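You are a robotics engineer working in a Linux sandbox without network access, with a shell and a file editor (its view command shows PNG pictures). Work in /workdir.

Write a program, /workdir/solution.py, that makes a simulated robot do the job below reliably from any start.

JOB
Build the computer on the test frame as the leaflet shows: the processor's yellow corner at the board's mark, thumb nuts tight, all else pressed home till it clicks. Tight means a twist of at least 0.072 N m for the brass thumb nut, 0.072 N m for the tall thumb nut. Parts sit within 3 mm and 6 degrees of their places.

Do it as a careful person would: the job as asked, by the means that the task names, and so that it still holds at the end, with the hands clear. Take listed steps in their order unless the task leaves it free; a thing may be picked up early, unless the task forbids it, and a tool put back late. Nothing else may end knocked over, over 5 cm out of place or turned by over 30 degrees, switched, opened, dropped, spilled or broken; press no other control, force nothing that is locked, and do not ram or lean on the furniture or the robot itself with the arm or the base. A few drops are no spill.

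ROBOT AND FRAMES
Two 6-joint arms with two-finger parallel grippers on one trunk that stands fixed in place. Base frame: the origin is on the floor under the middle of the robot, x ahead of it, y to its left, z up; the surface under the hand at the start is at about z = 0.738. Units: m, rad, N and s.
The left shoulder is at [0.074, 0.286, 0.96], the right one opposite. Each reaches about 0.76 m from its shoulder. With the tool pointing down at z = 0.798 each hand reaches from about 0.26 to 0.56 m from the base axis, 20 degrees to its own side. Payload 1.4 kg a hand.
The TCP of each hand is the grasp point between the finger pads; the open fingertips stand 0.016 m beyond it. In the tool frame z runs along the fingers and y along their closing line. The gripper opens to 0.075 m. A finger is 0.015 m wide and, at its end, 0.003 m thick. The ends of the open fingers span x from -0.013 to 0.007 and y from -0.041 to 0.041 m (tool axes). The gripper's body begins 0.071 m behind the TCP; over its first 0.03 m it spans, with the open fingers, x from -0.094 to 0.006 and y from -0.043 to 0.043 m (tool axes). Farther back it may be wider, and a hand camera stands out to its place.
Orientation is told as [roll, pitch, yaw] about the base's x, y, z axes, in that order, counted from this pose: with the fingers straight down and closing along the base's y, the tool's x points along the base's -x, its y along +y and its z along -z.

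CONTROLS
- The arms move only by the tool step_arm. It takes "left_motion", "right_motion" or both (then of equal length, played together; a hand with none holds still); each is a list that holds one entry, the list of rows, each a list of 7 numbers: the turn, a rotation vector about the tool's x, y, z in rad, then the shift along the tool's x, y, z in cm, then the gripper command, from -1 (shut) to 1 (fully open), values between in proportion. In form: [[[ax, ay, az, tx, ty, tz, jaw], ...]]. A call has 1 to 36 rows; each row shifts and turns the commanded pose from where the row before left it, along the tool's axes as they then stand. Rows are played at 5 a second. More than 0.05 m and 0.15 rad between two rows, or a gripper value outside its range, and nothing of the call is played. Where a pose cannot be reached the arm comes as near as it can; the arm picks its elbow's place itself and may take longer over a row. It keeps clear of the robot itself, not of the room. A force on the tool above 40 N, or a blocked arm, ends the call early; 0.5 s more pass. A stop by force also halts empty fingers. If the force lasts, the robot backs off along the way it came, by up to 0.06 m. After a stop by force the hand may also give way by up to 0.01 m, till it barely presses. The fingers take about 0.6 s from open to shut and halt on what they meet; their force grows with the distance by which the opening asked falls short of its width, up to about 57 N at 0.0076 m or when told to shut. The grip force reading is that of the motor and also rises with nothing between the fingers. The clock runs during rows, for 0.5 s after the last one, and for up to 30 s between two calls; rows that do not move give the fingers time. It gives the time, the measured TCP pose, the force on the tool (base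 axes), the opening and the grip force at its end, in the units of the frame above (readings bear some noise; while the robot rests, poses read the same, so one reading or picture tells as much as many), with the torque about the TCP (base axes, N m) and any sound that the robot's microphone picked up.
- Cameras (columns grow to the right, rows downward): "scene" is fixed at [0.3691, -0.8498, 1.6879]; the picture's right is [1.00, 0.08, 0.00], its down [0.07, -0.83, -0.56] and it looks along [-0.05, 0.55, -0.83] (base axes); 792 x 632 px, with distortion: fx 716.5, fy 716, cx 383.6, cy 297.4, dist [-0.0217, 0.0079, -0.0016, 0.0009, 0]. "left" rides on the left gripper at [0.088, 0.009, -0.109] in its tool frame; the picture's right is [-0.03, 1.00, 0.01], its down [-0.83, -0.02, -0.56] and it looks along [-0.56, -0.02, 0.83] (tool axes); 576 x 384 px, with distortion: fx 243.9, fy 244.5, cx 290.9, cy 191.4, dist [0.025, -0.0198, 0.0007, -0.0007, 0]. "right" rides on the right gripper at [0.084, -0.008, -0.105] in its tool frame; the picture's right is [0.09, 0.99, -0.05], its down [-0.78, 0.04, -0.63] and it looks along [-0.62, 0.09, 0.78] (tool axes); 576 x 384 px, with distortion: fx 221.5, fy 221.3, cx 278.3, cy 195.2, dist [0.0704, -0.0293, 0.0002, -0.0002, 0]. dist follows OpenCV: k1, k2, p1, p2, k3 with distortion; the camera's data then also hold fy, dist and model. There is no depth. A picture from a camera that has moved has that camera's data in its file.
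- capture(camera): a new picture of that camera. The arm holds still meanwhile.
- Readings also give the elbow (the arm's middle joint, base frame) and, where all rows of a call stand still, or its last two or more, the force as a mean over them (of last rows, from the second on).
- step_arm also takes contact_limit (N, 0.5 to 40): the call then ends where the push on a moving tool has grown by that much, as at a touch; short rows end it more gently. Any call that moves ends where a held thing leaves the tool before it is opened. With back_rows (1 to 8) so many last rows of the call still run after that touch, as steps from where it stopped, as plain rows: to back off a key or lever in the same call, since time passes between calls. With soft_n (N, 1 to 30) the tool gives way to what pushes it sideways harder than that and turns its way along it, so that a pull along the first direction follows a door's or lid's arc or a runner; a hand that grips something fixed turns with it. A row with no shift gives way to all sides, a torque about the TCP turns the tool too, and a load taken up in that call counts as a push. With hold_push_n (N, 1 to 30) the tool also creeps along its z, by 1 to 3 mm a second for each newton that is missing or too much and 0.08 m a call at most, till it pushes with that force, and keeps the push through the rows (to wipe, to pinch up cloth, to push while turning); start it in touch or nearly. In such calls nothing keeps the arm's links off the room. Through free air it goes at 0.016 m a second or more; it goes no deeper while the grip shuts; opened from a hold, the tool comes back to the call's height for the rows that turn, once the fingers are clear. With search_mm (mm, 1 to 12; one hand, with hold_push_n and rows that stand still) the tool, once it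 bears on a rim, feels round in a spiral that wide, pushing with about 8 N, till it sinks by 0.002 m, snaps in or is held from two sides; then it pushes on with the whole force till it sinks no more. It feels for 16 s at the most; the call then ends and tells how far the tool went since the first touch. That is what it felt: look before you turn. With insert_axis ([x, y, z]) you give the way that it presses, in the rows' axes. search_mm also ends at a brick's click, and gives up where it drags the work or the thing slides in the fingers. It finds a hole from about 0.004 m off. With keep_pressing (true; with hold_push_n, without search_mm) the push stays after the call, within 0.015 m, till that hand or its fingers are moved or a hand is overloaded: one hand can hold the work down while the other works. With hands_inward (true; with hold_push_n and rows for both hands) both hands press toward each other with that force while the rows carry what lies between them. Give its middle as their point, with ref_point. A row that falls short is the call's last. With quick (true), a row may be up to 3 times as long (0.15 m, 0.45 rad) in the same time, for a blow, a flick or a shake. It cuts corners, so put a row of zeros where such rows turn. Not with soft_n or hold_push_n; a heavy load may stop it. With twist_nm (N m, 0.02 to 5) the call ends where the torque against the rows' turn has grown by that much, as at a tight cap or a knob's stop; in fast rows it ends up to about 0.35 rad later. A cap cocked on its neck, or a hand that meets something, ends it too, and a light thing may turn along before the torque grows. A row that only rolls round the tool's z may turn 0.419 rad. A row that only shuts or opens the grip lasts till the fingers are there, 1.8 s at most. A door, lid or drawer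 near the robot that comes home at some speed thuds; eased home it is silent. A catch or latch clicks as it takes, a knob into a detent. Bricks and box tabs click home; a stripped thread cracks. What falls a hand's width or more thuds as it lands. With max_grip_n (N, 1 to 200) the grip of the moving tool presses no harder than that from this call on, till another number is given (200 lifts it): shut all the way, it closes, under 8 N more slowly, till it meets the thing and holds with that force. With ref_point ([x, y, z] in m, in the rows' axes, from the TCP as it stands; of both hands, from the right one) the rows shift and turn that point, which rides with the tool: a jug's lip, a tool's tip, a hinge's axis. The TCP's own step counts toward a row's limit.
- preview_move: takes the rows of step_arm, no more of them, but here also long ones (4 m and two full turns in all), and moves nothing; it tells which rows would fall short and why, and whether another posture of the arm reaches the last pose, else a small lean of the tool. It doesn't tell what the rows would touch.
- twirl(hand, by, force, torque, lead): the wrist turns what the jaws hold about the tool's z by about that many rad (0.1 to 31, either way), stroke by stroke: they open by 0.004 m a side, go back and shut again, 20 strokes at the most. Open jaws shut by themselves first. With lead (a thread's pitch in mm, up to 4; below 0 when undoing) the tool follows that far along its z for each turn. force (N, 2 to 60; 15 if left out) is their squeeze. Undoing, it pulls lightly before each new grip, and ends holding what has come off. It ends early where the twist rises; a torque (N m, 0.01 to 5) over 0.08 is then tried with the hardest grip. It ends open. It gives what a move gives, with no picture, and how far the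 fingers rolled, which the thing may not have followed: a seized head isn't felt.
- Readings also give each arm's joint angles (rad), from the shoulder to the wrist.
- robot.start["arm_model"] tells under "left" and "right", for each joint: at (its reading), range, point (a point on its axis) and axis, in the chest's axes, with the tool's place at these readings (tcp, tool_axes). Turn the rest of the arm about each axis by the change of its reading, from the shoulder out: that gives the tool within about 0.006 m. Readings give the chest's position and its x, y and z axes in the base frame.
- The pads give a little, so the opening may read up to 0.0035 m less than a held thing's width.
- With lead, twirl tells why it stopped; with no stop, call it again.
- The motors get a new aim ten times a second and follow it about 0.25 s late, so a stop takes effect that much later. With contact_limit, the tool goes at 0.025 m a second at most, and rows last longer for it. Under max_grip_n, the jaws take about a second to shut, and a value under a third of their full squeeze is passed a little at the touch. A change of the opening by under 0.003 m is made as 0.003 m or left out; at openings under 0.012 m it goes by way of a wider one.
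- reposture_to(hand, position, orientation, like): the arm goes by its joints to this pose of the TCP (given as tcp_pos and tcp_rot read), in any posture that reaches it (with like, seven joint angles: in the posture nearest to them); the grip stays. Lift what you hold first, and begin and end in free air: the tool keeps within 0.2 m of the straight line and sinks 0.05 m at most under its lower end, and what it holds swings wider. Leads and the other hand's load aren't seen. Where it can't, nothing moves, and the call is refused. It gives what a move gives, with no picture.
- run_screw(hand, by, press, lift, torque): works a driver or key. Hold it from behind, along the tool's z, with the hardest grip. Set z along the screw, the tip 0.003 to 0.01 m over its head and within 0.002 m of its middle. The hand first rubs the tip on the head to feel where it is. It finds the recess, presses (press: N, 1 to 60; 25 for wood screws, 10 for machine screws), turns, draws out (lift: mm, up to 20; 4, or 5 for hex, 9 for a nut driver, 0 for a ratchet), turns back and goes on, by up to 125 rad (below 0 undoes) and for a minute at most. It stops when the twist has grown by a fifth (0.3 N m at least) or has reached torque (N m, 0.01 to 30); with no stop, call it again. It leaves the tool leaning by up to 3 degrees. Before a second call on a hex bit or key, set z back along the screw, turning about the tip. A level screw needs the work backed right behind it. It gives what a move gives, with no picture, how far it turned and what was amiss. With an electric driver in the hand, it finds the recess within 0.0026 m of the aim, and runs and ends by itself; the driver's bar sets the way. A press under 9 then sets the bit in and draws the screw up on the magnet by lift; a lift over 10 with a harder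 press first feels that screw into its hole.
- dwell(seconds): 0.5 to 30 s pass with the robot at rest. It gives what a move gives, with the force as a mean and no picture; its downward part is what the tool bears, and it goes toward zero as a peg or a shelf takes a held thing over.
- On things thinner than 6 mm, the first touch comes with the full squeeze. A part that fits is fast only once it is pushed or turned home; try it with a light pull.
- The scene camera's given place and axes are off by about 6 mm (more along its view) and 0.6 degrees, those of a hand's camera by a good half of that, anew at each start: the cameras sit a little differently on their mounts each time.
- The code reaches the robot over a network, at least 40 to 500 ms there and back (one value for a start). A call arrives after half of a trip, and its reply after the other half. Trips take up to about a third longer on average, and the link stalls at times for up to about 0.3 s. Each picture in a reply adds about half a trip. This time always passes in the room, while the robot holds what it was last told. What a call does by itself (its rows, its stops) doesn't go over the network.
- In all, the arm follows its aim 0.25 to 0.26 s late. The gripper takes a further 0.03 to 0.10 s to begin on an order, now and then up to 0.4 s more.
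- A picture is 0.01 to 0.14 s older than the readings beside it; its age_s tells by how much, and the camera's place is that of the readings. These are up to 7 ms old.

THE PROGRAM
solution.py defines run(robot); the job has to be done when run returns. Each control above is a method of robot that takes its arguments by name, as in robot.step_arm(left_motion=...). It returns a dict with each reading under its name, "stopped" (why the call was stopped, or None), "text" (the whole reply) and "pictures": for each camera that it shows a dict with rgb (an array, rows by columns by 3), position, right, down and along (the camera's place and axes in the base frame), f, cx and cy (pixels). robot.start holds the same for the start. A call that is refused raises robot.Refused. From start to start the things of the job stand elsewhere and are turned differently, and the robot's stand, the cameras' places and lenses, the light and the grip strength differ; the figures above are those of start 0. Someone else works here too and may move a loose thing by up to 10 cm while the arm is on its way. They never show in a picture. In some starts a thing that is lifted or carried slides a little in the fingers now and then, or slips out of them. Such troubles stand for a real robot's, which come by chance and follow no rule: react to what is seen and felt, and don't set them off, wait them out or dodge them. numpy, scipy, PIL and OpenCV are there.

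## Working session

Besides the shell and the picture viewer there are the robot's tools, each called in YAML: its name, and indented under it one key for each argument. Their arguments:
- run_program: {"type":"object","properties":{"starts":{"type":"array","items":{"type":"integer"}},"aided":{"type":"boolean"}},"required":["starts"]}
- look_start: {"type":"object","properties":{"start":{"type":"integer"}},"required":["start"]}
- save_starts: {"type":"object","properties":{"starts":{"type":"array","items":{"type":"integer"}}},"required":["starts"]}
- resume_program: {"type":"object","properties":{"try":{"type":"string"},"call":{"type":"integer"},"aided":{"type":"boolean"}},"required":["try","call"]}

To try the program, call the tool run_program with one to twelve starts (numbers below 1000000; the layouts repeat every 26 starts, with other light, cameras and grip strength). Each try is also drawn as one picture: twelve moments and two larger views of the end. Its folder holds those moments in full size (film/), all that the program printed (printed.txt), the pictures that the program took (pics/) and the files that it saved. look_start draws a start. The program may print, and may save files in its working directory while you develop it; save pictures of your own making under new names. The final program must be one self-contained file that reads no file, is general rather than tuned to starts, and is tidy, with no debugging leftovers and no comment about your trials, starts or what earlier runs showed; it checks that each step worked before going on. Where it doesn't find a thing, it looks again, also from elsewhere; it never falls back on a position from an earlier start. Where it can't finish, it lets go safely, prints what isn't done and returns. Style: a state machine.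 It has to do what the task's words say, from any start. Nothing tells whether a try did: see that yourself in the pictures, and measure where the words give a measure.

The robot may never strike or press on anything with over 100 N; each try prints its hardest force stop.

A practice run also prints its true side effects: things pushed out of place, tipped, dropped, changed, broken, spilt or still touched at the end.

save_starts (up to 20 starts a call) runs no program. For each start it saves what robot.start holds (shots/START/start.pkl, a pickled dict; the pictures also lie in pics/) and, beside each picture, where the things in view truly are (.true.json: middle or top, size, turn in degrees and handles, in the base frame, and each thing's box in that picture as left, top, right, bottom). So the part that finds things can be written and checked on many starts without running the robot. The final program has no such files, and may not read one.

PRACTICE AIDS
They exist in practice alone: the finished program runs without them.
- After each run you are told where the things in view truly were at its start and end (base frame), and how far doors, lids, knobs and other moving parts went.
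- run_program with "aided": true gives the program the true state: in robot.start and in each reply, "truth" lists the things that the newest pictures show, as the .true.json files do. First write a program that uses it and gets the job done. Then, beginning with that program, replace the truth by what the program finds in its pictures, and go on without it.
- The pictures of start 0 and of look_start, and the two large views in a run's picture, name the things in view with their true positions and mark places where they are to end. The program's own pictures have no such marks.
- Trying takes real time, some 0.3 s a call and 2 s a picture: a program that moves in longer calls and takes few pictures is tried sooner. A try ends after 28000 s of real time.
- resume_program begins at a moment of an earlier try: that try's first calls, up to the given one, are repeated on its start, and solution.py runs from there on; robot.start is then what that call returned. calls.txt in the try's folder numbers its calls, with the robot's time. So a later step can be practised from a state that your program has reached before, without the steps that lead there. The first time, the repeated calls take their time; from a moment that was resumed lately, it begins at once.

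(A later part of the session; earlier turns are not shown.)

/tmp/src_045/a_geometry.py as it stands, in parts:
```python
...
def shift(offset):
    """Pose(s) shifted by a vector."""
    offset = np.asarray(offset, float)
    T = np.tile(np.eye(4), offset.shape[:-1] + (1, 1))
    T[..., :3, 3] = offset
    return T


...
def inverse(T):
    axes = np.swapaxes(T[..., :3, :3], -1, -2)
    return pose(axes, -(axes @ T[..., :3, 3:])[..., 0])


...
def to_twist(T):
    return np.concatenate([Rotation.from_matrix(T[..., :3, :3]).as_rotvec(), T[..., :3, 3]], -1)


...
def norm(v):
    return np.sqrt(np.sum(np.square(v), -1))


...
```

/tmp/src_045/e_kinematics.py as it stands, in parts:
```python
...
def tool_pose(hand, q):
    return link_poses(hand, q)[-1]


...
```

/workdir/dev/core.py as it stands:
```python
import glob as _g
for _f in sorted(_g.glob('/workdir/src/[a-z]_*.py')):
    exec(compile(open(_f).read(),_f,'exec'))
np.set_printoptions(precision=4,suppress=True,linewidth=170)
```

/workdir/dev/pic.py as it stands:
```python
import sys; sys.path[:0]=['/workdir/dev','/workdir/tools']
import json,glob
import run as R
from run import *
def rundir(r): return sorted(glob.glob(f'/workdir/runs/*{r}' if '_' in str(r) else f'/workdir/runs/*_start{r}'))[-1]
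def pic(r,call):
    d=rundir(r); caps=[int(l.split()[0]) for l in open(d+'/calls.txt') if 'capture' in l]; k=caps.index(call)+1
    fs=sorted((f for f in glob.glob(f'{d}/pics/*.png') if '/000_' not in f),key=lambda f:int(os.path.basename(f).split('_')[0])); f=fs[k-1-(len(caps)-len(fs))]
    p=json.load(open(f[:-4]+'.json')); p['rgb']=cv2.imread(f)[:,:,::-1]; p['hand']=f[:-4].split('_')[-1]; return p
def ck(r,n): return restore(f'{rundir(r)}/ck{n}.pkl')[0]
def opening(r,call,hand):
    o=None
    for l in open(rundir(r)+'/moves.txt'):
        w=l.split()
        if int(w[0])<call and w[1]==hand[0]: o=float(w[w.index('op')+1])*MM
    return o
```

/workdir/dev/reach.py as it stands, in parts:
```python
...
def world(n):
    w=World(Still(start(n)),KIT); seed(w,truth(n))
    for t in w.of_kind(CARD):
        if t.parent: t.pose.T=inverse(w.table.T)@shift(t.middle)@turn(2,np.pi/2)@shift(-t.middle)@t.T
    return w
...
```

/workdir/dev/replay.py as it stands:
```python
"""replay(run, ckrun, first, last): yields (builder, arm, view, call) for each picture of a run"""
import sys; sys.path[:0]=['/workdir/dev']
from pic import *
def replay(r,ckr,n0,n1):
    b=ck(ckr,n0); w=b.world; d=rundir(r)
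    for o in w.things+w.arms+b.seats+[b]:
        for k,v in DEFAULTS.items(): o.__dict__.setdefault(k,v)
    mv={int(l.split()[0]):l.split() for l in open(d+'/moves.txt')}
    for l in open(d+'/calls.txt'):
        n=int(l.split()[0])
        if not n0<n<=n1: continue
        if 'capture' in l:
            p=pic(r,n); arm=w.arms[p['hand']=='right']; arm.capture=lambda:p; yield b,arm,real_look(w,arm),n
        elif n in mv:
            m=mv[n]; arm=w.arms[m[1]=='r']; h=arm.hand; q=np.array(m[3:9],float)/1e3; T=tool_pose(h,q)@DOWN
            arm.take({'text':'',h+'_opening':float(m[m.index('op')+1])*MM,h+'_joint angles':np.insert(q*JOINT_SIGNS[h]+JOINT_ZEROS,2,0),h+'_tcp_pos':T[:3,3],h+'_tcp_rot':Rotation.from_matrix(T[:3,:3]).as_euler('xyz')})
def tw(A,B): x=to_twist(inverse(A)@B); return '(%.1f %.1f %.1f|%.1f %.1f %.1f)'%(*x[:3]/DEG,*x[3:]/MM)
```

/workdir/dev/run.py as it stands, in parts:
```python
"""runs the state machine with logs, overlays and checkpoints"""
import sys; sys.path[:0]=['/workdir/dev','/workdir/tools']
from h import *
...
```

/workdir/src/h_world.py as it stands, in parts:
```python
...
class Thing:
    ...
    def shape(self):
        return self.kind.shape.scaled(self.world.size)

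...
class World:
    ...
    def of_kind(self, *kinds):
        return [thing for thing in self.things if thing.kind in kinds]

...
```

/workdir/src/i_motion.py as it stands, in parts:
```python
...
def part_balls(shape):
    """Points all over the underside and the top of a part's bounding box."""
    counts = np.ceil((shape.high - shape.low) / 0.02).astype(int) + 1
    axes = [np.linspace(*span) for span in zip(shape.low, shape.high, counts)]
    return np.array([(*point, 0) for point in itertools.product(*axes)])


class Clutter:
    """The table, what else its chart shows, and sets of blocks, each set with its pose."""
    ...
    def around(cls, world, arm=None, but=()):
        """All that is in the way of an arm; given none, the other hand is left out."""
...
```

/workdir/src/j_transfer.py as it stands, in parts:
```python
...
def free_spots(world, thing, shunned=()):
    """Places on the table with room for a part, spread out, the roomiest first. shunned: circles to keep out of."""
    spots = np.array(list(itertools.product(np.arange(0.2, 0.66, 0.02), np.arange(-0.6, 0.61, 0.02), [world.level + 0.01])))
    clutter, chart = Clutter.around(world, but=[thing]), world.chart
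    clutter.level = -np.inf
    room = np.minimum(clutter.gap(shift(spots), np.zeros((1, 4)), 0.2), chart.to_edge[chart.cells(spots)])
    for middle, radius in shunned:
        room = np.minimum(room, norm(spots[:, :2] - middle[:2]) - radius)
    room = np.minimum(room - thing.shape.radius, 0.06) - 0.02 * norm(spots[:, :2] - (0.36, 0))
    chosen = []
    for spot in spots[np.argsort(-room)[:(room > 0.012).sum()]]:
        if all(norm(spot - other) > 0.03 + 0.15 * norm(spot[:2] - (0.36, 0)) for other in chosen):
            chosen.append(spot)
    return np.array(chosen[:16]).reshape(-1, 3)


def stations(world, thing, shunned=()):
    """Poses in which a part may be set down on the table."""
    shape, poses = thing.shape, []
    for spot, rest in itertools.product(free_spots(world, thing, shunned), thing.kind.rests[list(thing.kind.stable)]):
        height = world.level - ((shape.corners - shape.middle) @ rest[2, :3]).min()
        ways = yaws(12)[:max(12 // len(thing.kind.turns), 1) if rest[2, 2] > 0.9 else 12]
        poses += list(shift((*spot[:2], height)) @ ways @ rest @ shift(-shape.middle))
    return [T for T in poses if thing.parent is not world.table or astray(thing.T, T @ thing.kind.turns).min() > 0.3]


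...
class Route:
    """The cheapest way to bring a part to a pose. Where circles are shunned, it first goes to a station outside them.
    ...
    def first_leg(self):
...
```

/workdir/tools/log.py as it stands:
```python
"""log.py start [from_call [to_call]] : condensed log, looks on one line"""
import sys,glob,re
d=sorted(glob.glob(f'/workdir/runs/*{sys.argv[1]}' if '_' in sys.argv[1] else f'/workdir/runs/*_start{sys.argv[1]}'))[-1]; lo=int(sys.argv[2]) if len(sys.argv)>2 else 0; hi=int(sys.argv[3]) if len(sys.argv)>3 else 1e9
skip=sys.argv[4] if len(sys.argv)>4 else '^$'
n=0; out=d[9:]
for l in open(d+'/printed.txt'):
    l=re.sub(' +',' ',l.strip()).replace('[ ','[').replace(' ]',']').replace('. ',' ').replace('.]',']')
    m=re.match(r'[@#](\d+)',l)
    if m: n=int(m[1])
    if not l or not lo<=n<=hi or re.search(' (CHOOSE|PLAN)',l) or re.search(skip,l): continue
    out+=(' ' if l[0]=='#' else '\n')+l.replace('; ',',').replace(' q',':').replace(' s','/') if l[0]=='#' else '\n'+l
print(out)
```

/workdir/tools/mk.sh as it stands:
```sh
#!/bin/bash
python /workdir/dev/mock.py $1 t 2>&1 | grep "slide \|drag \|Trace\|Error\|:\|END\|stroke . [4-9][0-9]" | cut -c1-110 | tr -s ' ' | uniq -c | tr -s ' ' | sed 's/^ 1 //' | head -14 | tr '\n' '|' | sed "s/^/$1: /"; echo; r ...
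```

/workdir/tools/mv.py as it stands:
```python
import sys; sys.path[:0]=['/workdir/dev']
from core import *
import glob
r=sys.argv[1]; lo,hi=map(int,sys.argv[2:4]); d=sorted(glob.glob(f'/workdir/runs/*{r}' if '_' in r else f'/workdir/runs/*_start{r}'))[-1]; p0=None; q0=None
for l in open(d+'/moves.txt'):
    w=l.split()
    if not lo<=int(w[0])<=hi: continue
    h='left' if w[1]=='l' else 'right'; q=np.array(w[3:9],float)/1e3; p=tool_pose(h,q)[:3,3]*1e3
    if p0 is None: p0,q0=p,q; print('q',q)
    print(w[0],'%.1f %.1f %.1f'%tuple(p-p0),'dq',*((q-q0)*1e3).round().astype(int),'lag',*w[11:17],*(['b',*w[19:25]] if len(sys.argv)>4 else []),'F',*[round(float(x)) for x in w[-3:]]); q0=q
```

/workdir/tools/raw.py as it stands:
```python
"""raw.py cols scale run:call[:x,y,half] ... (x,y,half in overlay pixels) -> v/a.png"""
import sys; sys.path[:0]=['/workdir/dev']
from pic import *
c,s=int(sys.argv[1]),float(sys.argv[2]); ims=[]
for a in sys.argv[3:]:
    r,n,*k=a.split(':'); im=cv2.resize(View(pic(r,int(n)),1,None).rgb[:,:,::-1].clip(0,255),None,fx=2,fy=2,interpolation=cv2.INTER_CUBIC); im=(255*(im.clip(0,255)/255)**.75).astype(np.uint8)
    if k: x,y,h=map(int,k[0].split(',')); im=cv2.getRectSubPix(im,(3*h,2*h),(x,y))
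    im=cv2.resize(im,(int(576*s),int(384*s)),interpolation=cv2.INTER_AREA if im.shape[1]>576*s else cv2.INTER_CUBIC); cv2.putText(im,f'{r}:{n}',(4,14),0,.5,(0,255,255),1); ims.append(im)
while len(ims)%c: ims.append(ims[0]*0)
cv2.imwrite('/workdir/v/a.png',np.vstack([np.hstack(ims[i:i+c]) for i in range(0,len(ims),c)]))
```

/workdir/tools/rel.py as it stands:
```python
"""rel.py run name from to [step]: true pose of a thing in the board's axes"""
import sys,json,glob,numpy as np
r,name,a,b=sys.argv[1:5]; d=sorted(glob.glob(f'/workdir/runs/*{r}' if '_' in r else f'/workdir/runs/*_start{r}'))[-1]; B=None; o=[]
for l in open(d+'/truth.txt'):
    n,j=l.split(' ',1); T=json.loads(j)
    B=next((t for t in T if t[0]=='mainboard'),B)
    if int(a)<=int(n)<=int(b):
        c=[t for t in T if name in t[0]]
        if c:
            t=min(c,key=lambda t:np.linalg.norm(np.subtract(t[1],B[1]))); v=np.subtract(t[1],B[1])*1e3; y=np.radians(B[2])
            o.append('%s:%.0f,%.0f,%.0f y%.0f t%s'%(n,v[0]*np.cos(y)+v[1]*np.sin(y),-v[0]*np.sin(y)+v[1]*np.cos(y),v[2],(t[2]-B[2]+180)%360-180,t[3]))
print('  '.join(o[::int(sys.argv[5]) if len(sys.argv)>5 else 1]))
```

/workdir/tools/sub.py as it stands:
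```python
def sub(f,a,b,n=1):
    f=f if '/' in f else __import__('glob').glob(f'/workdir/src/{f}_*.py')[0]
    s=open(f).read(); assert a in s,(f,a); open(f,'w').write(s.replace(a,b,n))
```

```bash
cd /workdir && cat > /tmp/e.py <<'E'
import sys; sys.path[:0]=['/workdir/tools']
from sub import sub
sub('j','''    """Places on the table with room for a part, spread out, the roomiest first. shunned: circles to keep out of."""
''','''    """Places on the table with room for a part, spread out: the roomiest, then tighter ones that both arms reach.

    shunned: circles to keep out of."""
''')
sub('j','''    room = np.minimum(room - thing.shape.radius, 0.06) - 0.02 * norm(spots[:, :2] - (0.36, 0))
    chosen = []
    for spot in spots[np.argsort(-room)[:(room > 0.012).sum()]]:
        if all(norm(spot - other) > 0.03 + 0.15 * norm(spot[:2] - (0.36, 0)) for other in chosen):
            chosen.append(spot)
    return np.array(chosen[:16]).reshape(-1, 3)
''','''    stretch = np.max([norm(spots[:, :2] - place[:2]) for place in SHOULDER.values()], 0)
    roomy = np.minimum(room - thing.shape.radius, 0.06) - 0.02 * norm(spots[:, :2] - (0.36, 0))
    shared = np.minimum(room - 0.6 * thing.shape.radius, 0.03) - 0.1 * np.maximum(stretch - 0.52, 0) - (stretch > 0.63)
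    chosen = []
    for merits, most in ((roomy, 16), (shared, 22)):
        for spot in spots[np.argsort(-merits)[:(merits > 0.012).sum()]]:
            if len(chosen) < most and all(norm(spot - other) > 0.03 + 0.15 * norm(spot[:2] - (0.36, 0)) for other in chosen):
                chosen.append(spot)
    return np.array(chosen).reshape(-1, 3)
''')
sub('j','''    shape, poses = thing.shape, []
''','''    shape, poses, beside = thing.shape, [], Clutter(-np.inf, Clutter.around(world, but=[thing]).groups, world.chart)
''')
sub('j','''        poses += list(shift((*spot[:2], height)) @ ways @ rest @ shift(-shape.middle))
''','''        lying = shift((*spot[:2], height)) @ ways @ rest @ shift(-shape.middle)
        poses += list(lying[beside.gap(lying, part_balls(shape)) > 0.009])
''')
E
python /tmp/e.py; cat > /tmp/t.py <<'E'
import sys; sys.path[:0]=['/workdir/dev']
from why import *
b=ck(283,126); w=b.world; t=w.of_kind(STORAGE)[0]
t0=time.time(); leg=Route(w,t,b.seats[6].T).first_leg(); print(t.note,leg.station is not None and leg.station[:3,3],time.time()-t0)
print(free_spots(w,t)[16:,:2].round(2).tolist())
E
python /tmp/t.py; (time tools/mk.sh 23 & tools/mk.sh 14; wait) 2>&1 | cut -c1-900
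```

```text
3.6 R0[0,0,10]_L-10[0,0,10]= [ 0.32   -0.04    0.7387] 0.5984246730804443
[[0.32, -0.04], [0.3, -0.14], [0.32, 0.08], [0.32, 0.04], [0.32, 0.0], [0.48, -0.12]]
23: END @309 t501 real21 |

real	0m22.124s
user	0m21.759s
sys	0m0.316s
14: END @305 t510 real24 |
```

run_program:
  starts: [274,283,313,314,319,320]
  aided: true

```text
start 274: the program ran to its end; ended at 928 s after 598 calls; force stops 0; side effects: none; picture: runs/055_start274/film.png
truly, at the start (base frame, m): test frame middle [0.53, 0.085, 0.767], turned -75.0 degrees; mainboard middle [0.57, 0.368, 0.764], turned 72.0 degrees; processor middle [0.707, -0.233, 0.762], turned -59.0 degrees; heat sink middle [0.454, -0.216, 0.766], turned -85.0 degrees; brass thumb nut middle [0.418, 0.37, 0.756], turned -21.0 degrees; brass thumb nut middle [0.425, -0.332, 0.756], turned -122.0 degrees; brass thumb nut middle [0.405, -0.401, 0.756], turned -76.0 degrees; brass thumb nut middle [0.417, 0.26, 0.756], turned -82.0 degrees; storage module middle [0.38, -0.213, 0.756], turned 42.0 degrees; tall thumb nut middle [0.397, 0.035, 0.755], turned -126.0 degrees; tall thumb nut middle [0.396, 0.307, 0.755], turned 41.0 degrees; cooling fan middle [0.427, -0.103, 0.756], turned 49.0 degrees; fan guard middle [0.56, -0.439, 0.754], turned 168.0 degrees; memory module middle [0.573, -0.127, 0.769], turned 79.0 degrees; memory module middle [0.61, -0.145, 0.769], turned -96.0 degrees; network card middle [0.531, -0.311, 0.754], turned -30.0 degrees
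truly, at the end (base frame, m): test frame middle [0.53, 0.085, 0.767], turned -75.0 degrees; mainboard middle [0.53, 0.085, 0.789], turned -75.0 degrees; heat sink middle [0.541, 0.093, 0.799], turned -75.0 degrees; brass thumb nut middle [0.425, -0.332, 0.756], turned -122.0 degrees; brass thumb nut middle [0.405, -0.401, 0.756], turned -76.0 degrees; brass thumb nut middle [0.417, 0.26, 0.756], turned -82.0 degrees; storage module middle [0.562, 0.028, 0.782], turned 105.0 degrees; tall thumb nut middle [0.397, 0.035, 0.755], turned -126.0 degrees; tall thumb nut middle [0.396, 0.307, 0.755], turned 41.0 degrees; cooling fan middle [0.541, 0.093, 0.818], turned 16.0 degrees; fan guard middle [0.541, 0.093, 0.825], turned -164.0 degrees; memory module middle [0.498, 0.076, 0.792], turned -75.0 degrees; memory module middle [0.476, 0.071, 0.792], turned -75.0 degrees; network card middle [0.515, 0.152, 0.798], turned -75.0 degrees; yellow boot stick middle [0.46, 0.066, 0.799], turned -75.0 degrees

start 283: the program ran to its end; ended at 961 s after 602 calls; force stops 0; side effects: none; picture: runs/055_start283/film.png
truly, at the start (base frame, m): test frame middle [0.469, 0.077, 0.752], turned -2.0 degrees; mainboard middle [0.554, 0.351, 0.75], turned 7.0 degrees; processor middle [0.398, -0.119, 0.748], turned 99.0 degrees; heat sink middle [0.715, -0.247, 0.752], turned 69.0 degrees; brass thumb nut middle [0.338, 0.227, 0.74], turned 171.0 degrees; brass thumb nut middle [0.403, 0.423, 0.74], turned -65.0 degrees; brass thumb nut middle [0.342, -0.202, 0.74], turned 95.0 degrees; brass thumb nut middle [0.513, 0.463, 0.74], turned -157.0 degrees; storage module middle [0.41, -0.397, 0.741], turned 39.0 degrees; tall thumb nut middle [0.404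, -0.252, 0.74], turned 62.0 degrees; tall thumb nut middle [0.363, 0.347, 0.74], turned -6.0 degrees; cooling fan middle [0.31, -0.298, 0.741], turned -76.0 degrees; fan guard middle [0.429, -0.326, 0.739], turned 144.0 degrees; memory module middle [0.553, -0.212, 0.754], turned 79.0 degrees; memory module middle [0.605, -0.218, 0.754], turned -113.0 degrees; network card middle [0.496, -0.064, 0.739], turned -23.0 degrees
truly, at the end (base frame, m): test frame middle [0.469, 0.077, 0.752], turned -2.0 degrees; mainboard middle [0.469, 0.078, 0.776], turned -2.0 degrees; heat sink middle [0.464, 0.09, 0.787], turned 178.0 degrees; brass thumb nut middle [0.338, 0.227, 0.74], turned 171.0 degrees; brass thumb nut middle [0.403, 0.423, 0.74], turned -65.0 degrees; brass thumb nut middle [0.342, -0.202, 0.74], turned 95.0 degrees; brass thumb nut middle [0.513, 0.463, 0.74], turned -157.0 degrees; storage module middle [0.537, 0.092, 0.769], turned 178.0 degrees; tall thumb nut middle [0.404, -0.252, 0.74], turned 62.0 degrees; tall thumb nut middle [0.363, 0.347, 0.74], turned -6.0 degrees; cooling fan middle [0.464, 0.09, 0.807], turned 88.0 degrees; fan guard middle [0.464, 0.09, 0.814], turned -92.0 degrees; memory module middle [0.468, 0.042, 0.779], turned -1.0 degrees; memory module middle [0.467, 0.018, 0.779], turned -1.0 degrees; network card middle [0.396, 0.082, 0.786], turned -2.0 degrees; yellow boot stick middle [0.467, 0.0, 0.787], turned -1.0 degrees

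start 313: the program ran to its end; ended at 1061 s after 640 calls; force stops 0; side effects: tc guard is still touched; picture: runs/055_start313/film.png
truly, at the start (base frame, m): test frame middle [0.504, 0.085, 0.763], turned -34.0 degrees; mainboard middle [0.606, 0.316, 0.76], turned -6.0 degrees; processor middle [0.381, -0.108, 0.758], turned -103.0 degrees; heat sink middle [0.46, -0.146, 0.762], turned -130.0 degrees; brass thumb nut middle [0.425, 0.3, 0.751], turned -93.0 degrees; brass thumb nut middle [0.479, -0.238, 0.751], turned -34.0 degrees; brass thumb nut middle [0.383, 0.327, 0.751], turned -49.0 degrees; brass thumb nut middle [0.459, 0.424, 0.751], turned -127.0 degrees; storage module middle [0.338, -0.246, 0.752], turned 56.0 degrees; tall thumb nut middle [0.345, -0.19, 0.751], turned -116.0 degrees; tall thumb nut middle [0.466, 0.331, 0.751], turned 175.0 degrees; cooling fan middle [0.415, -0.383, 0.752], turned -30.0 degrees; fan guard middle [0.614, -0.306, 0.75], turned -39.0 degrees; memory module middle [0.626, -0.129, 0.764], turned 71.0 degrees; memory module middle [0.655, -0.139, 0.764], turned 71.0 degrees; network card middle [0.726, -0.249, 0.75], turned -7.0 degrees
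truly, at the end (base frame, m): test frame middle [0.504, 0.086, 0.763], turned -33.0 degrees; mainboard middle [0.505, 0.086, 0.784], turned -33.0 degrees; processor middle [0.507, 0.098, 0.776], turned -33.0 degrees; heat sink middle [0.499, 0.069, 0.793], turned -34.0 degrees; brass thumb nut middle [0.425, 0.3, 0.751], turned -93.0 degrees; brass thumb nut middle [0.479, -0.238, 0.751], turned -34.0 degrees; brass thumb nut middle [0.383, 0.327, 0.751], turned -49.0 degrees; brass thumb nut middle [0.459, 0.424, 0.751], turned -127.0 degrees; storage module middle [0.566, 0.063, 0.778], turned 147.0 degrees; tall thumb nut middle [0.345, -0.19, 0.751], turned -116.0 degrees; tall thumb nut middle [0.466, 0.331, 0.751], turned 175.0 degrees; cooling fan middle [0.497, 0.066, 0.811], turned 56.0 degrees; fan guard middle [0.138, -0.482, 0.974], turned -61.0 degrees; memory module middle [0.626, -0.129, 0.764], turned 71.0 degrees; memory module middle [0.655, -0.139, 0.764], turned 71.0 degrees; network card middle [0.726, -0.249, 0.75], turned -7.0 degrees

start 314: the program ran to its end; ended at 936 s after 590 calls; force stops 0; side effects: none; picture: runs/055_start314/film.png
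truly, at the start (base frame, m): test frame middle [0.52, 0.021, 0.766], turned -130.0 degrees; mainboard middle [0.762, 0.15, 0.763], turned -146.0 degrees; processor middle [0.325, -0.021, 0.761], turned 23.0 degrees; heat sink middle [0.364, -0.109, 0.766], turned -158.0 degrees; brass thumb nut middle [0.262, -0.037, 0.754], turned 102.0 degrees; brass thumb nut middle [0.61, 0.299, 0.754], turned 89.0 degrees; brass thumb nut middle [0.683, 0.411, 0.754], turned -108.0 degrees; brass thumb nut middle [0.217, -0.08, 0.754], turned -12.0 degrees; storage module middle [0.259, -0.257, 0.755], turned -172.0 degrees; tall thumb nut middle [0.575, 0.229, 0.754], turned 173.0 degrees; tall thumb nut middle [0.657, 0.285, 0.754], turned 46.0 degrees; cooling fan middle [0.26, -0.434, 0.755], turned 12.0 degrees; fan guard middle [0.319, -0.189, 0.753], turned -26.0 degrees; memory module middle [0.46, -0.205, 0.768], turned -143.0 degrees; memory module middle [0.48, -0.232, 0.768], turned 37.0 degrees; network card middle [0.408, -0.372, 0.753], turned -143.0 degrees
truly, at the end (base frame, m): test frame middle [0.52, 0.021, 0.766], turned -130.0 degrees; mainboard middle [0.52, 0.021, 0.789], turned -130.0 degrees; heat sink middle [0.533, 0.018, 0.8], turned -130.0 degrees; brass thumb nut middle [0.262, -0.037, 0.754], turned 102.0 degrees; brass thumb nut middle [0.61, 0.299, 0.754], turned 89.0 degrees; brass thumb nut middle [0.683, 0.411, 0.754], turned -108.0 degrees; brass thumb nut middle [0.255, -0.14, 0.754], turned -120.0 degrees; storage module middle [0.489, -0.04, 0.783], turned 50.0 degrees; tall thumb nut middle [0.575, 0.229, 0.754], turned 173.0 degrees; tall thumb nut middle [0.657, 0.285, 0.754], turned 46.0 degrees; cooling fan middle [0.533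, 0.018, 0.82], turned 140.0 degrees; fan guard middle [0.533, 0.018, 0.827], turned -40.0 degrees; memory module middle [0.493, 0.044, 0.792], turned -130.0 degrees; memory module middle [0.475, 0.059, 0.792], turned -130.0 degrees; network card middle [0.568, 0.075, 0.799], turned -130.0 degrees; yellow boot stick middle [0.461, 0.07, 0.8], turned 51.0 degrees

start 319: the program ran to its end; ended at 815 s after 539 calls; force stops 0; side effects: none; picture: runs/055_start319/film.png
truly, at the start (base frame, m): test frame middle [0.527, 0.138, 0.767], turned 166.0 degrees; mainboard middle [0.577, 0.402, 0.764], turned -178.0 degrees; processor middle [0.385, 0.021, 0.763], turned -111.0 degrees; heat sink middle [0.503, -0.107, 0.766], turned -85.0 degrees; brass thumb nut middle [0.416, 0.244, 0.756], turned -77.0 degrees; brass thumb nut middle [0.486, 0.286, 0.756], turned 110.0 degrees; brass thumb nut middle [0.35, -0.166, 0.756], turned -20.0 degrees; brass thumb nut middle [0.467, 0.33, 0.756], turned 51.0 degrees; storage module middle [0.398, 0.168, 0.757], turned 176.0 degrees; tall thumb nut middle [0.46, 0.407, 0.755], turned 44.0 degrees; tall thumb nut middle [0.501, -0.347, 0.755], turned -45.0 degrees; cooling fan middle [0.756, -0.242, 0.757], turned 29.0 degrees; fan guard middle [0.365, -0.261, 0.754], turned 36.0 degrees; memory module middle [0.639, -0.164, 0.769], turned 101.0 degrees; memory module middle [0.67, -0.158, 0.769], turned 101.0 degrees; network card middle [0.599, -0.338, 0.754], turned 21.0 degrees
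truly, at the end (base frame, m): test frame middle [0.527, 0.138, 0.767], turned 166.0 degrees; mainboard middle [0.527, 0.138, 0.789], turned 165.0 degrees; heat sink middle [0.529, 0.125, 0.799], turned -14.0 degrees; brass thumb nut middle [0.416, 0.244, 0.756], turned -77.0 degrees; brass thumb nut middle [0.486, 0.286, 0.756], turned 110.0 degrees; brass thumb nut middle [0.35, -0.166, 0.756], turned -20.0 degrees; brass thumb nut middle [0.467, 0.33, 0.756], turned 51.0 degrees; storage module middle [0.461, 0.139, 0.783], turned 165.0 degrees; tall thumb nut middle [0.46, 0.407, 0.755], turned 44.0 degrees; tall thumb nut middle [0.501, -0.347, 0.755], turned -45.0 degrees; cooling fan middle [0.529, 0.125, 0.818], turned 75.0 degrees; fan guard middle [0.529, 0.125, 0.825], turned 75.0 degrees; memory module middle [0.536, 0.171, 0.792], turned 165.0 degrees; memory module middle [0.541, 0.192, 0.792], turned 165.0 degrees; network card middle [0.599, -0.338, 0.754], turned 21.0 degrees; yellow boot stick middle [0.546, 0.209, 0.799], turned 165.0 degrees

start 320: the program ran to its end; ended at 951 s after 679 calls; force stops 0; side effects: none; picture: runs/055_start320/film.png
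truly, at the start (base frame, m): test frame middle [0.537, 0.026, 0.748], turned -96.0 degrees; mainboard middle [0.562, 0.392, 0.745], turned -95.0 degrees; processor middle [0.403, -0.145, 0.743], turned 91.0 degrees; heat sink middle [0.523, -0.147, 0.747], turned -90.0 degrees; brass thumb nut middle [0.532, 0.173, 0.736], turned 34.0 degrees; brass thumb nut middle [0.58, 0.24, 0.736], turned 146.0 degrees; brass thumb nut middle [0.491, 0.238, 0.736], turned 30.0 degrees; brass thumb nut middle [0.389, 0.286, 0.736], turned -24.0 degrees; storage module middle [0.458, -0.234, 0.737], turned -16.0 degrees; tall thumb nut middle [0.561, -0.297, 0.736], turned 52.0 degrees; tall thumb nut middle [0.382, -0.29, 0.736], turned -55.0 degrees; cooling fan middle [0.646, -0.337, 0.737], turned 119.0 degrees; fan guard middle [0.564, -0.422, 0.735], turned 47.0 degrees; memory module middle [0.624, -0.181, 0.75], turned -93.0 degrees; memory module middle [0.656, -0.183, 0.75], turned -93.0 degrees; network card middle [0.438, -0.374, 0.735], turned 48.0 degrees
truly, at the end (base frame, m): test frame middle [0.537, 0.026, 0.748], turned -96.0 degrees; mainboard middle [0.537, 0.026, 0.771], turned -96.0 degrees; heat sink middle [0.549, 0.029, 0.782], turned -96.0 degrees; brass thumb nut middle [0.532, 0.173, 0.736], turned 34.0 degrees; brass thumb nut middle [0.58, 0.24, 0.736], turned 146.0 degrees; brass thumb nut middle [0.491, 0.238, 0.736], turned 30.0 degrees; brass thumb nut middle [0.389, 0.286, 0.736], turned -24.0 degrees; storage module middle [0.546, -0.042, 0.764], turned -96.0 degrees; tall thumb nut middle [0.561, -0.297, 0.736], turned 52.0 degrees; tall thumb nut middle [0.382, -0.29, 0.736], turned -55.0 degrees; cooling fan middle [0.549, 0.029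, 0.801], turned 84.0 degrees; fan guard middle [0.549, 0.029, 0.808], turned 85.0 degrees; memory module middle [0.503, 0.029, 0.774], turned -96.0 degrees; memory module middle [0.479, 0.032, 0.774], turned -96.0 degrees; network card middle [0.547, 0.096, 0.78], turned -96.0 degrees; yellow boot stick middle [0.462, 0.033, 0.781], turned -96.0 degrees
```

```bash
cd /workdir && cat > tools/sb.py <<'E'
import sys,glob,re
for s in sys.argv[1:]:
    d=sorted(glob.glob(f'/workdir/runs/*_start{s}'))[-1]; at=''; o=[]; pecks=0; last=''
    for l in open(d+'/printed.txt'):
        l=l.rstrip()
        if l.startswith('@'):
            if pecks>4: o.append(f'[{at} {pecks} pecks]')
            pecks=0; w=l.split(); at=w[0]+' '+' '.join(w[4:5])[:5]
            if w[3] in('SLIDE','DRAG','PRESS','SURVEY') and w[0]!='@2': o.append(f'{at} {w[3]}')
        elif 'peck' in l: pecks+=1
        elif re.match(r'[a-z_]+: |Not fit|All parts|Traceback|\w+Error',l): o.append(at+' '+re.sub(r'the \w+ arm was stopped: stopped in row \d+ |; the commanded.*|the ','',l)[:110])
    print(s,' | '.join(o))
E
python tools/sb.py 274 283 313 314 319 320
```

```text
274 [@206 cooli 6 pecks] | @424 slott SLIDE | [@499 boot 6 pecks] | @595 netwo All parts are fitted.
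283 @100 proce take: jaws stopped at 0.0 mm on processor | @124 proce take: jaws stopped at 33.4 mm on processor | @238 heat DRAG | @425 memor PRESS | @599 netwo All parts are fitted.
313 @105 proce take: (left hand): held thing left tool | [@147 proce 5 pecks] | [@224 heat 6 pecks] | @328 fan insert: (right hand): arm was blocked | @353 fan insert: fan guard does not go into its seat | [@353 fan 28 pecks] | @494 fan insert: fan guard does not go into its seat | [@494 fan 28 pecks] | @598 fan insert: mainboard does not show where it was | @608 fan insert: mainboard does not show where it was | @618 fan insert: mainboard does not show where it was | @630 fan insert: mainboard does not show where it was
314 @70 mainb DRAG | @331 boot set_down: boot stick did not stay where it was set down | @340 boot recover: no clear way for right hand | [@493 boot 6 pecks] | @586 netwo All parts are fitted.
319 @159 heat take: heat sink is not where it was | @197 cooli DRAG | @210 cooli take: jaws stopped at 0.0 mm on cooling fan | @239 cooli take: cooling fan is out of this grasp's reach | @364 slott SLIDE | @525 netwo plan: no way brings network card to its seat | @535 netwo plan: no way brings network card to its seat
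320 @141 proce insert: (left hand): held thing left tool | @354 slott SLIDE | @375 memor take: memory module lies otherwise than was thought | @383 memor take: memory module is not where it was | @527 boot PRESS | @527 boot press: boot stick is not where it was | @533 boot check: boot stick does not sit on its seat | @650 slott SLIDE | @676 slott All parts are fitted.
```

```bash
cd /workdir && python tools/log.py 313 224 356 | cut -c1-190 | head -60; python tools/rel.py 313 "heat sink" 224 356 8
```

```text
runs/055_start313 #224 l heat:58/38
held [0.2 0.5 1.1] cinf
@224 t370 real429 INSERT heat sink #226 l mainb:69/24,test:78/11,heat:56/3 #228 l mainb:68/14,test:77/0,heat:52/19 #231 l mainb:67/4,test:74/3,heat:56/6
peck 0.0 0.0 [2.7 -6.8 -0.3 1.3 0 11.1] #234 l mainb:67/5,test:77/13,heat:57/7
peck -0.0 0.0 [4.1 0.1 0.2 -0.7 0.1 11.5]
witness 6.6 #238 r mainb:55/26,test:61/8,heat NO:37/16 #239 l mainb:66/21,test:75/11,heat:58/8
peck 0.0 -0.0 [2.1 -7.8 -2.1 2.8 -0.6 12.3] #242 l mainb:64/8,test:78/14,heat:57/3
peck 0.0 0.0 [5.3 -5.8 4.1 -0.5 0 11.1] #245 l mainb:65/3,test:77/13,heat:58/8
peck -0.0 -0.0 [5.9 -1.7 -2.4 0.8 0 11.4] #249 l mainb:64/10,test:76/22,heat:59/2
peck 0.0 -0.0 [6.2 -3.6 6.2 -0.1 0.8 0.2]
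@252 t410 real491 CHECK heat sink #253 l mainb:67/19,test:81/5,heat:56/9
sits [-67.1 6.5 2.7 -0.2 -0.6 0.4] #256 l mainb:69/13,test:76/44,heat:71/61
sits [-30.5 23.9 -6.6 -1.2 -2 0.9]
@256 t421 real501 TAKE cooling fan 2.7 R45[0,0,8]= #258 r cooli:57/100 #261 r cooli:57/10 #266 r cooli:51/19 #274 r cooli:51/3 #276 r cooli:56/1
held [0.9 -0.7 2.4] cinf
@276 t443 real517 INSERT cooling fan #279 r mainb:63/34,heat:56/13,test:79/16,cooli:52/641 #283 r mainb:64/5,heat:59/12,test:80/14,cooli:48/20 #286 r mainb:63/30,heat:56/59,test:76/9,cooli:4
peck 0.0 0.0 [4.2 -11.1 -2.3 2.4 0.4 6] #289 r mainb:63/4,heat:59/20,test:78/9,cooli:48/23
peck -0.0 0.0 [-2.2 -2.9 2.8 -0.5 -0.9 5.6]
witness 3.3 #293 l mainb:65/6,heat:57/1,test:68/5,cooli:61/17 #294 r mainb:58/6,heat:59/18,test:78/8,cooli:53/42
peck 0.0 -0.0 [12.4 11.7 15.2 0 0.5 0.1]
press 9.0 [0.1 -0.6 1.5] [3.0, 4.2, 11.6]
press 15.0 [0 -2.2 2.5] [-5.7, -2.5, 16.8]
press 20.0 [-1.1 -3.8 1.6] [-2.7, -1.0, 20.5]
!! 301 ['heard: snap']
press 24.0 [-2.1 -6.1 -3.6] [-5.7, -3.8, 26.8] #304 l mainb:63/1,heat:56/3,test:68/2,cooli:59/31 #305 r mainb:59/16,heat:62/27,test:78/6,cooli:55/64
@308 t490 real593 CHECK cooling fan
@308 t490 real594 TAKE fan guard 1.9 R45[0,0,8]= #311 r netwo:64/5,slott:47/19,fan g:79/48 #316 r fan g:74/3 #319 r fan g:67/7 #326 r fan g:63/1 #328 r fan g:68/1
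held [0.4 -0.2 -2.8] cinf
@328 t514 real608 INSERT fan guard #330 r mainb:62/8,heat:62/3,cooli:50/89,test:74/4,fan g:58/6 #332 r mainb:61/8,heat:64/3,cooli:59/52,test:76/7,fan g:60/9 #335 r mainb:63/10,heat:63/3,cool
peck 0.0 0.0 [5.6 -15.7 0.9 0.1 0.2 3.2]
press 9.0 [0.2 -0.4 1.4] [3.7, 1.1, 9.4]
press 15.0 [-0.4 -1.5 2.3] [0.4, 0.6, 16.2]
press 20.0 [-1.2 -3.7 0.8] [-0.8, -1.0, 20.9]
press 24.0 [-1.8 -5.5 -4.2] [-0.6, -1.2, 27.1]
!! 344 ['stopped in row 1 (right hand): the arm was blocked; the commanded pose is now the measured one']
insert: the right arm was stopped: stopped in row 1 (right hand): the arm was blocked; the commanded pose is now the measured one
@344 t534 real637 RECOVER fan guard #352 l mainb:74/20 #353 r fan g:59/0
@353 t551 real659 INSERT fan guard
224:90,-216,4 y-96 t1  245:-4,10,22 y-1 t1  276:-6,11,11 y0 t0  305:-4,12,11 y0 t3  335:-4,12,11 y0 t0
```

```bash
cd /workdir && python tools/rel.py 313 "heat sink" 328 380 1;  python tools/rel.py 313 "cooling fan" 293 380 1; python tools/rel.py 313 "fan guard" 328 380 1; python tools/mv.py 313 333 346 2>&1 | cut -c1-170; python tools/raw.py 3 1 313:335 313:352 313:355
```

```text
328:-4,12,11 y0 t0  330:-4,12,11 y0 t0  332:-4,12,11 y0 t0  335:-4,12,11 y0 t0  352:5,-667,169 y-117 t45  353:5,-667,169 y-117 t45  357:-10,3,22 y-1 t2  362:-7,5,22 y-1 t5  365:-7,5,21 y-2 t5  368:-7,5,21 y-2 t6  372:-6,6,21 y-2 t6  373:-6,6,21 y-2 t6  376:-6,6,21 y-2 t6  377:-6,6,21 y-2 t6  380:-6,6,21 y-2 t6
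293:-4,11,31 y90 t4  294:-4,11,31 y90 t4  304:-4,10,30 y90 t3  305:-4,10,30 y90 t3  311:-4,12,29 y90 t0  316:-4,12,29 y90 t0  319:-4,12,29 y90 t0  326:-4,12,29 y90 t0  328:-4,12,29 y90 t0  330:-4,12,29 y90 t0  332:-4,12,29 y90 t0  335:-4,12,29 y90 t0  352:16,-673,182 y-27 t45  353:16,-673,182 y-27 t45  357:-10,4,41 y89 t2  362:-6,6,40 y89 t5  365:-6,6,40 y88 t5  368:-5,6,39 y88 t6  372:-5,6,39 y88 t6  373:-5,6,39 y88 t6  376:-4,7,39 y88 t6  377:-4,7,39 y88 t6  380:-4,7,39 y88 t6
328:308,-264,-5 y-5 t0  330:-3,13,59 y90 t0  332:-3,12,46 y91 t0  335:-4,12,38 y90 t1  352:21,-676,188 y-26 t45  353:21,-676,188 y-26 t45  357:-10,4,49 y89 t2  362:-7,6,49 y89 t2  365:-5,6,48 y89 t3  368:-5,8,48 y89 t3  372:-5,8,47 y88 t4  373:-5,8,47 y88 t4  376:-4,7,47 y88 t4  377:-4,7,47 y88 t4  380:-4,8,47 y88 t4
q [ 0.638  0.96  -0.424 -1.187  0.29   0.188]
333 0.0 0.0 0.0 dq 0 0 0 0 0 0 lag 2 32 3 25 -3 2 F 3 3 2
334 0.3 -1.8 -1.8 dq -2 2 1 2 -2 2 lag 3 48 14 57 -8 -1 F -6 -5 6
336 0.3 -1.4 -1.5 dq 1 0 -1 0 -2 -1 lag 2 48 14 57 -7 1 F -4 -2 6
337 0.2 -2.6 -2.3 dq 0 0 1 3 -5 3 lag 1 80 44 116 -19 -4 F 4 1 9
338 -1.9 -4.0 -4.2 dq 2 7 -15 28 -5 5 lag 0 117 79 178 -30 -9 F 0 1 16
339 -3.0 -6.8 -7.3 dq -1 0 8 2 -5 4 lag 2 153 95 249 -38 -13 F 2 0 21
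340 -2.8 -7.3 -7.9 dq -1 1 0 0 0 0 lag 2 153 96 245 -38 -13 F -1 -1 21
341 -4.7 -9.2 -14.1 dq 2 7 6 0 -9 1 lag 0 179 111 302 -39 -14 F 2 1 26
342 -4.6 -9.0 -14.6 dq 0 0 3 -5 0 0 lag 1 186 114 293 -39 -14 F -1 -1 26
343 -4.6 -9.0 -14.6 dq 0 0 0 0 0 0 lag 1 187 114 293 -39 -14 F -1 -1 27
344 2.0 -1.0 -2.9 dq -2 -17 12 -54 20 -12 lag 3 231 118 389 -68 -1 F -5 -4 3
345 -312.4 409.4 167.0 dq 302 -1002 651 944 -268 -221 lag 10 10 -14 12 -10 5 F 0 0 -1
346 1.8 -1.0 -2.0 dq -301 1001 -654 -938 265 221 lag -1 1 2 -5 3 0 F -6 -4 3Traceback (most recent call last):
  File "/workdir/tools/raw.py", line 6, in <module>
    r,n,*k=a.split(':'); im=cv2.resize(View(pic(r,int(n)),1,None).rgb[:,:,::-1].clip(0,255),None,fx=2,fy=2,interpolation=cv2.INTER_CUBIC); im=(255*(im.clip(0,255)/255)**.75).astype(np.uint8)
                                            ~~~^^^^^^^^^^
  File "/workdir/dev/pic.py", line 7, in pic
    d=rundir(r); caps=[int(l.split()[0]) for l in open(d+'/calls.txt') if 'capture' in l]; k=caps.index(call)+1
                                                                                             ~~~~~~~~~~^^^^^^
ValueError: 355 is not in list
```

View /workdir/v/a.png

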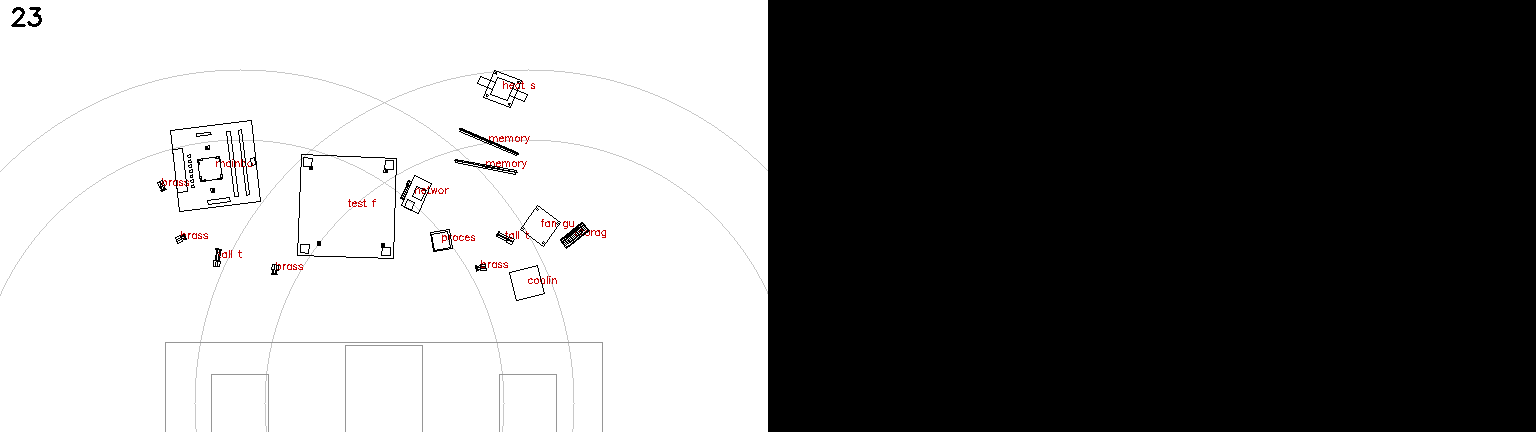

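```bash
cd /workdir && cat > /tmp/t.py <<'E'
import sys,glob,re; sys.path[:0]=['/workdir/dev']
from h import *
rows=[]
for d in sorted(glob.glob('/workdir/runs/0[3-5]*')):
    try: L=open(d+'/moves.txt').read().split('\n'); P=open(d+'/printed.txt').read()
    except: continue
    bl={int(m) for m in re.findall(r'!! (\d+) \[.*blocked',P)}; prev={}
    for l in L:
        w=l.split()
        if len(w)<16 or w[2]!='q': continue
        q=np.array(w[3:9],float)/1e3; lag=np.array(w[11:17],float)/1e3; h={'l':'left','r':'right'}[w[1]]; c=q+lag; n=int(w[0])
        q0=prev.get(h,q) if n in bl else q; prev[h]=q
        if abs(c-q0).max()>.25 or n in bl:
            t=to_twist(inverse(tool_pose(h,q0))@tool_pose(h,c)); rows.append((n in bl,d[-12:],n,((c-q0)*1e3).round().astype(int).tolist(),round(norm(t[:3]),2),round(norm(t[3:]),3),round(norm(c-q0),2)))
for r in rows:
    if r[0]: print(r)
ok=[r for r in rows if not r[0]]
for k in (lambda r:r[4],lambda r:r[5],lambda r:max(map(abs,r[3])),lambda r:abs(r[3][1])):
    print(); [print(r) for r in sorted(ok,key=k)[-3:]]
E
python /tmp/t.py; grep -n "^34[0-4] " runs/055_start313/calls.txt | cut -c1-250
```

```text
(True, '/031_start16', 484, [17, 167, 118, 432, -31, -30], np.float64(0.73), np.float64(0.221), np.float64(0.48))
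(True, '/045_start16', 1510, [1, 137, 62, -172, 535, 1], np.float64(0.54), np.float64(0.155), np.float64(0.58))
(True, '053_start265', 1646, [0, 187, 123, 384, -54, -9], np.float64(0.7), np.float64(0.245), np.float64(0.45))
(True, '055_start313', 344, [1, 214, 130, 335, -48, -13], np.float64(0.68), np.float64(0.224), np.float64(0.42))

(False, '053_start264', 2255, [90, -442, 454, -373, 620, -1980], np.float64(1.88), np.float64(0.204), np.float64(2.2))
(False, '055_start320', 142, [26, 300, -331, -412, 739, 1928], np.float64(2.0), np.float64(0.152), np.float64(2.15))
(False, '048_start260', 1286, [1190, 142, -46, -58, 32, 841], np.float64(2.03), np.float64(0.445), np.float64(1.47))

(False, '/031_start16', 424, [-9, 235, 130, 281, 28, -31], np.float64(0.65), np.float64(0.228), np.float64(0.39))
(False, '/031_start16', 425, [-8, 236, 130, 282, 27, -31], np.float64(0.65), np.float64(0.229), np.float64(0.39))
(False, '048_start260', 1286, [1190, 142, -46, -58, 32, 841], np.float64(2.03), np.float64(0.445), np.float64(1.47))

(False, '048_start260', 1286, [1190, 142, -46, -58, 32, 841], np.float64(2.03), np.float64(0.445), np.float64(1.47))
(False, '055_start320', 142, [26, 300, -331, -412, 739, 1928], np.float64(2.0), np.float64(0.152), np.float64(2.15))
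(False, '053_start264', 2255, [90, -442, 454, -373, 620, -1980], np.float64(1.88), np.float64(0.204), np.float64(2.2))

(False, '/040_start16', 414, [-3, 396, -800, 564, -55, 18], np.float64(0.17), np.float64(0.016), np.float64(1.06))
(False, '/040_start16', 415, [-5, 402, -800, 566, -59, 21], np.float64(0.17), np.float64(0.02), np.float64(1.06))
(False, '053_start264', 2255, [90, -442, 454, -373, 620, -1980], np.float64(1.88), np.float64(0.204), np.float64(2.2))
340:340 530.7 s step_arm
341:341 531.6 s step_arm
342:342 532.4 s step_arm
343:343 533.2 s step_arm
344:344 534.5 s step_arm
```

```bash
cd /workdir && cat >> /tmp/t.py <<'E'
print('----')
ok=[r for r in ok if abs(r[3][0])<40 and r[3][2]>-100 and abs(r[3][5])<100]
for k in (lambda r:r[4],lambda r:abs(r[3][3]),lambda r:abs(r[3][4])):
    print(); [print(r[1:4],float(r[4]),float(r[5])) for r in sorted(ok,key=k)[-8::2]]
E
python /tmp/t.py | sed -n '/----/,$p'; grep -n "STIFFNESS =" src/*
```

```text
----

('/031_start16', 425, [-8, 236, 130, 282, 27, -31]) 0.65 0.229
('054_start289', 363, [1, 138, 101, 422, -13, -4]) 0.66 0.203
('054_start289', 365, [1, 149, 101, 408, -13, -4]) 0.66 0.204
('055_start319', 428, [2, 150, 103, 409, -4, 5]) 0.66 0.203

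('054_start289', 363, [1, 138, 101, 422, -13, -4]) 0.66 0.203
('048_start265', 278, [-27, 298, 311, -627, -34, -26]) 0.07 0.117
('048_start265', 302, [-25, 299, 312, -631, -35, -25]) 0.07 0.117
('048_start265', 270, [-39, 301, 311, -634, -13, -17]) 0.06 0.119

('/045_start16', 1531, [-1, 111, 41, -102, 375, 1]) 0.38 0.114
('/045_start16', 1532, [-1, 131, 48, -118, 454, 1]) 0.46 0.134
('/045_start16', 1533, [1, 145, 48, -131, 509, 0]) 0.51 0.148
('/045_start16', 1535, [1, 147, 61, -147, 602, 2]) 0.6 0.165
src/e_kinematics.py:14:STIFFNESS = np.array([80.0, 80.0, 80.0, 10.0, 10.0, 10.0])
```

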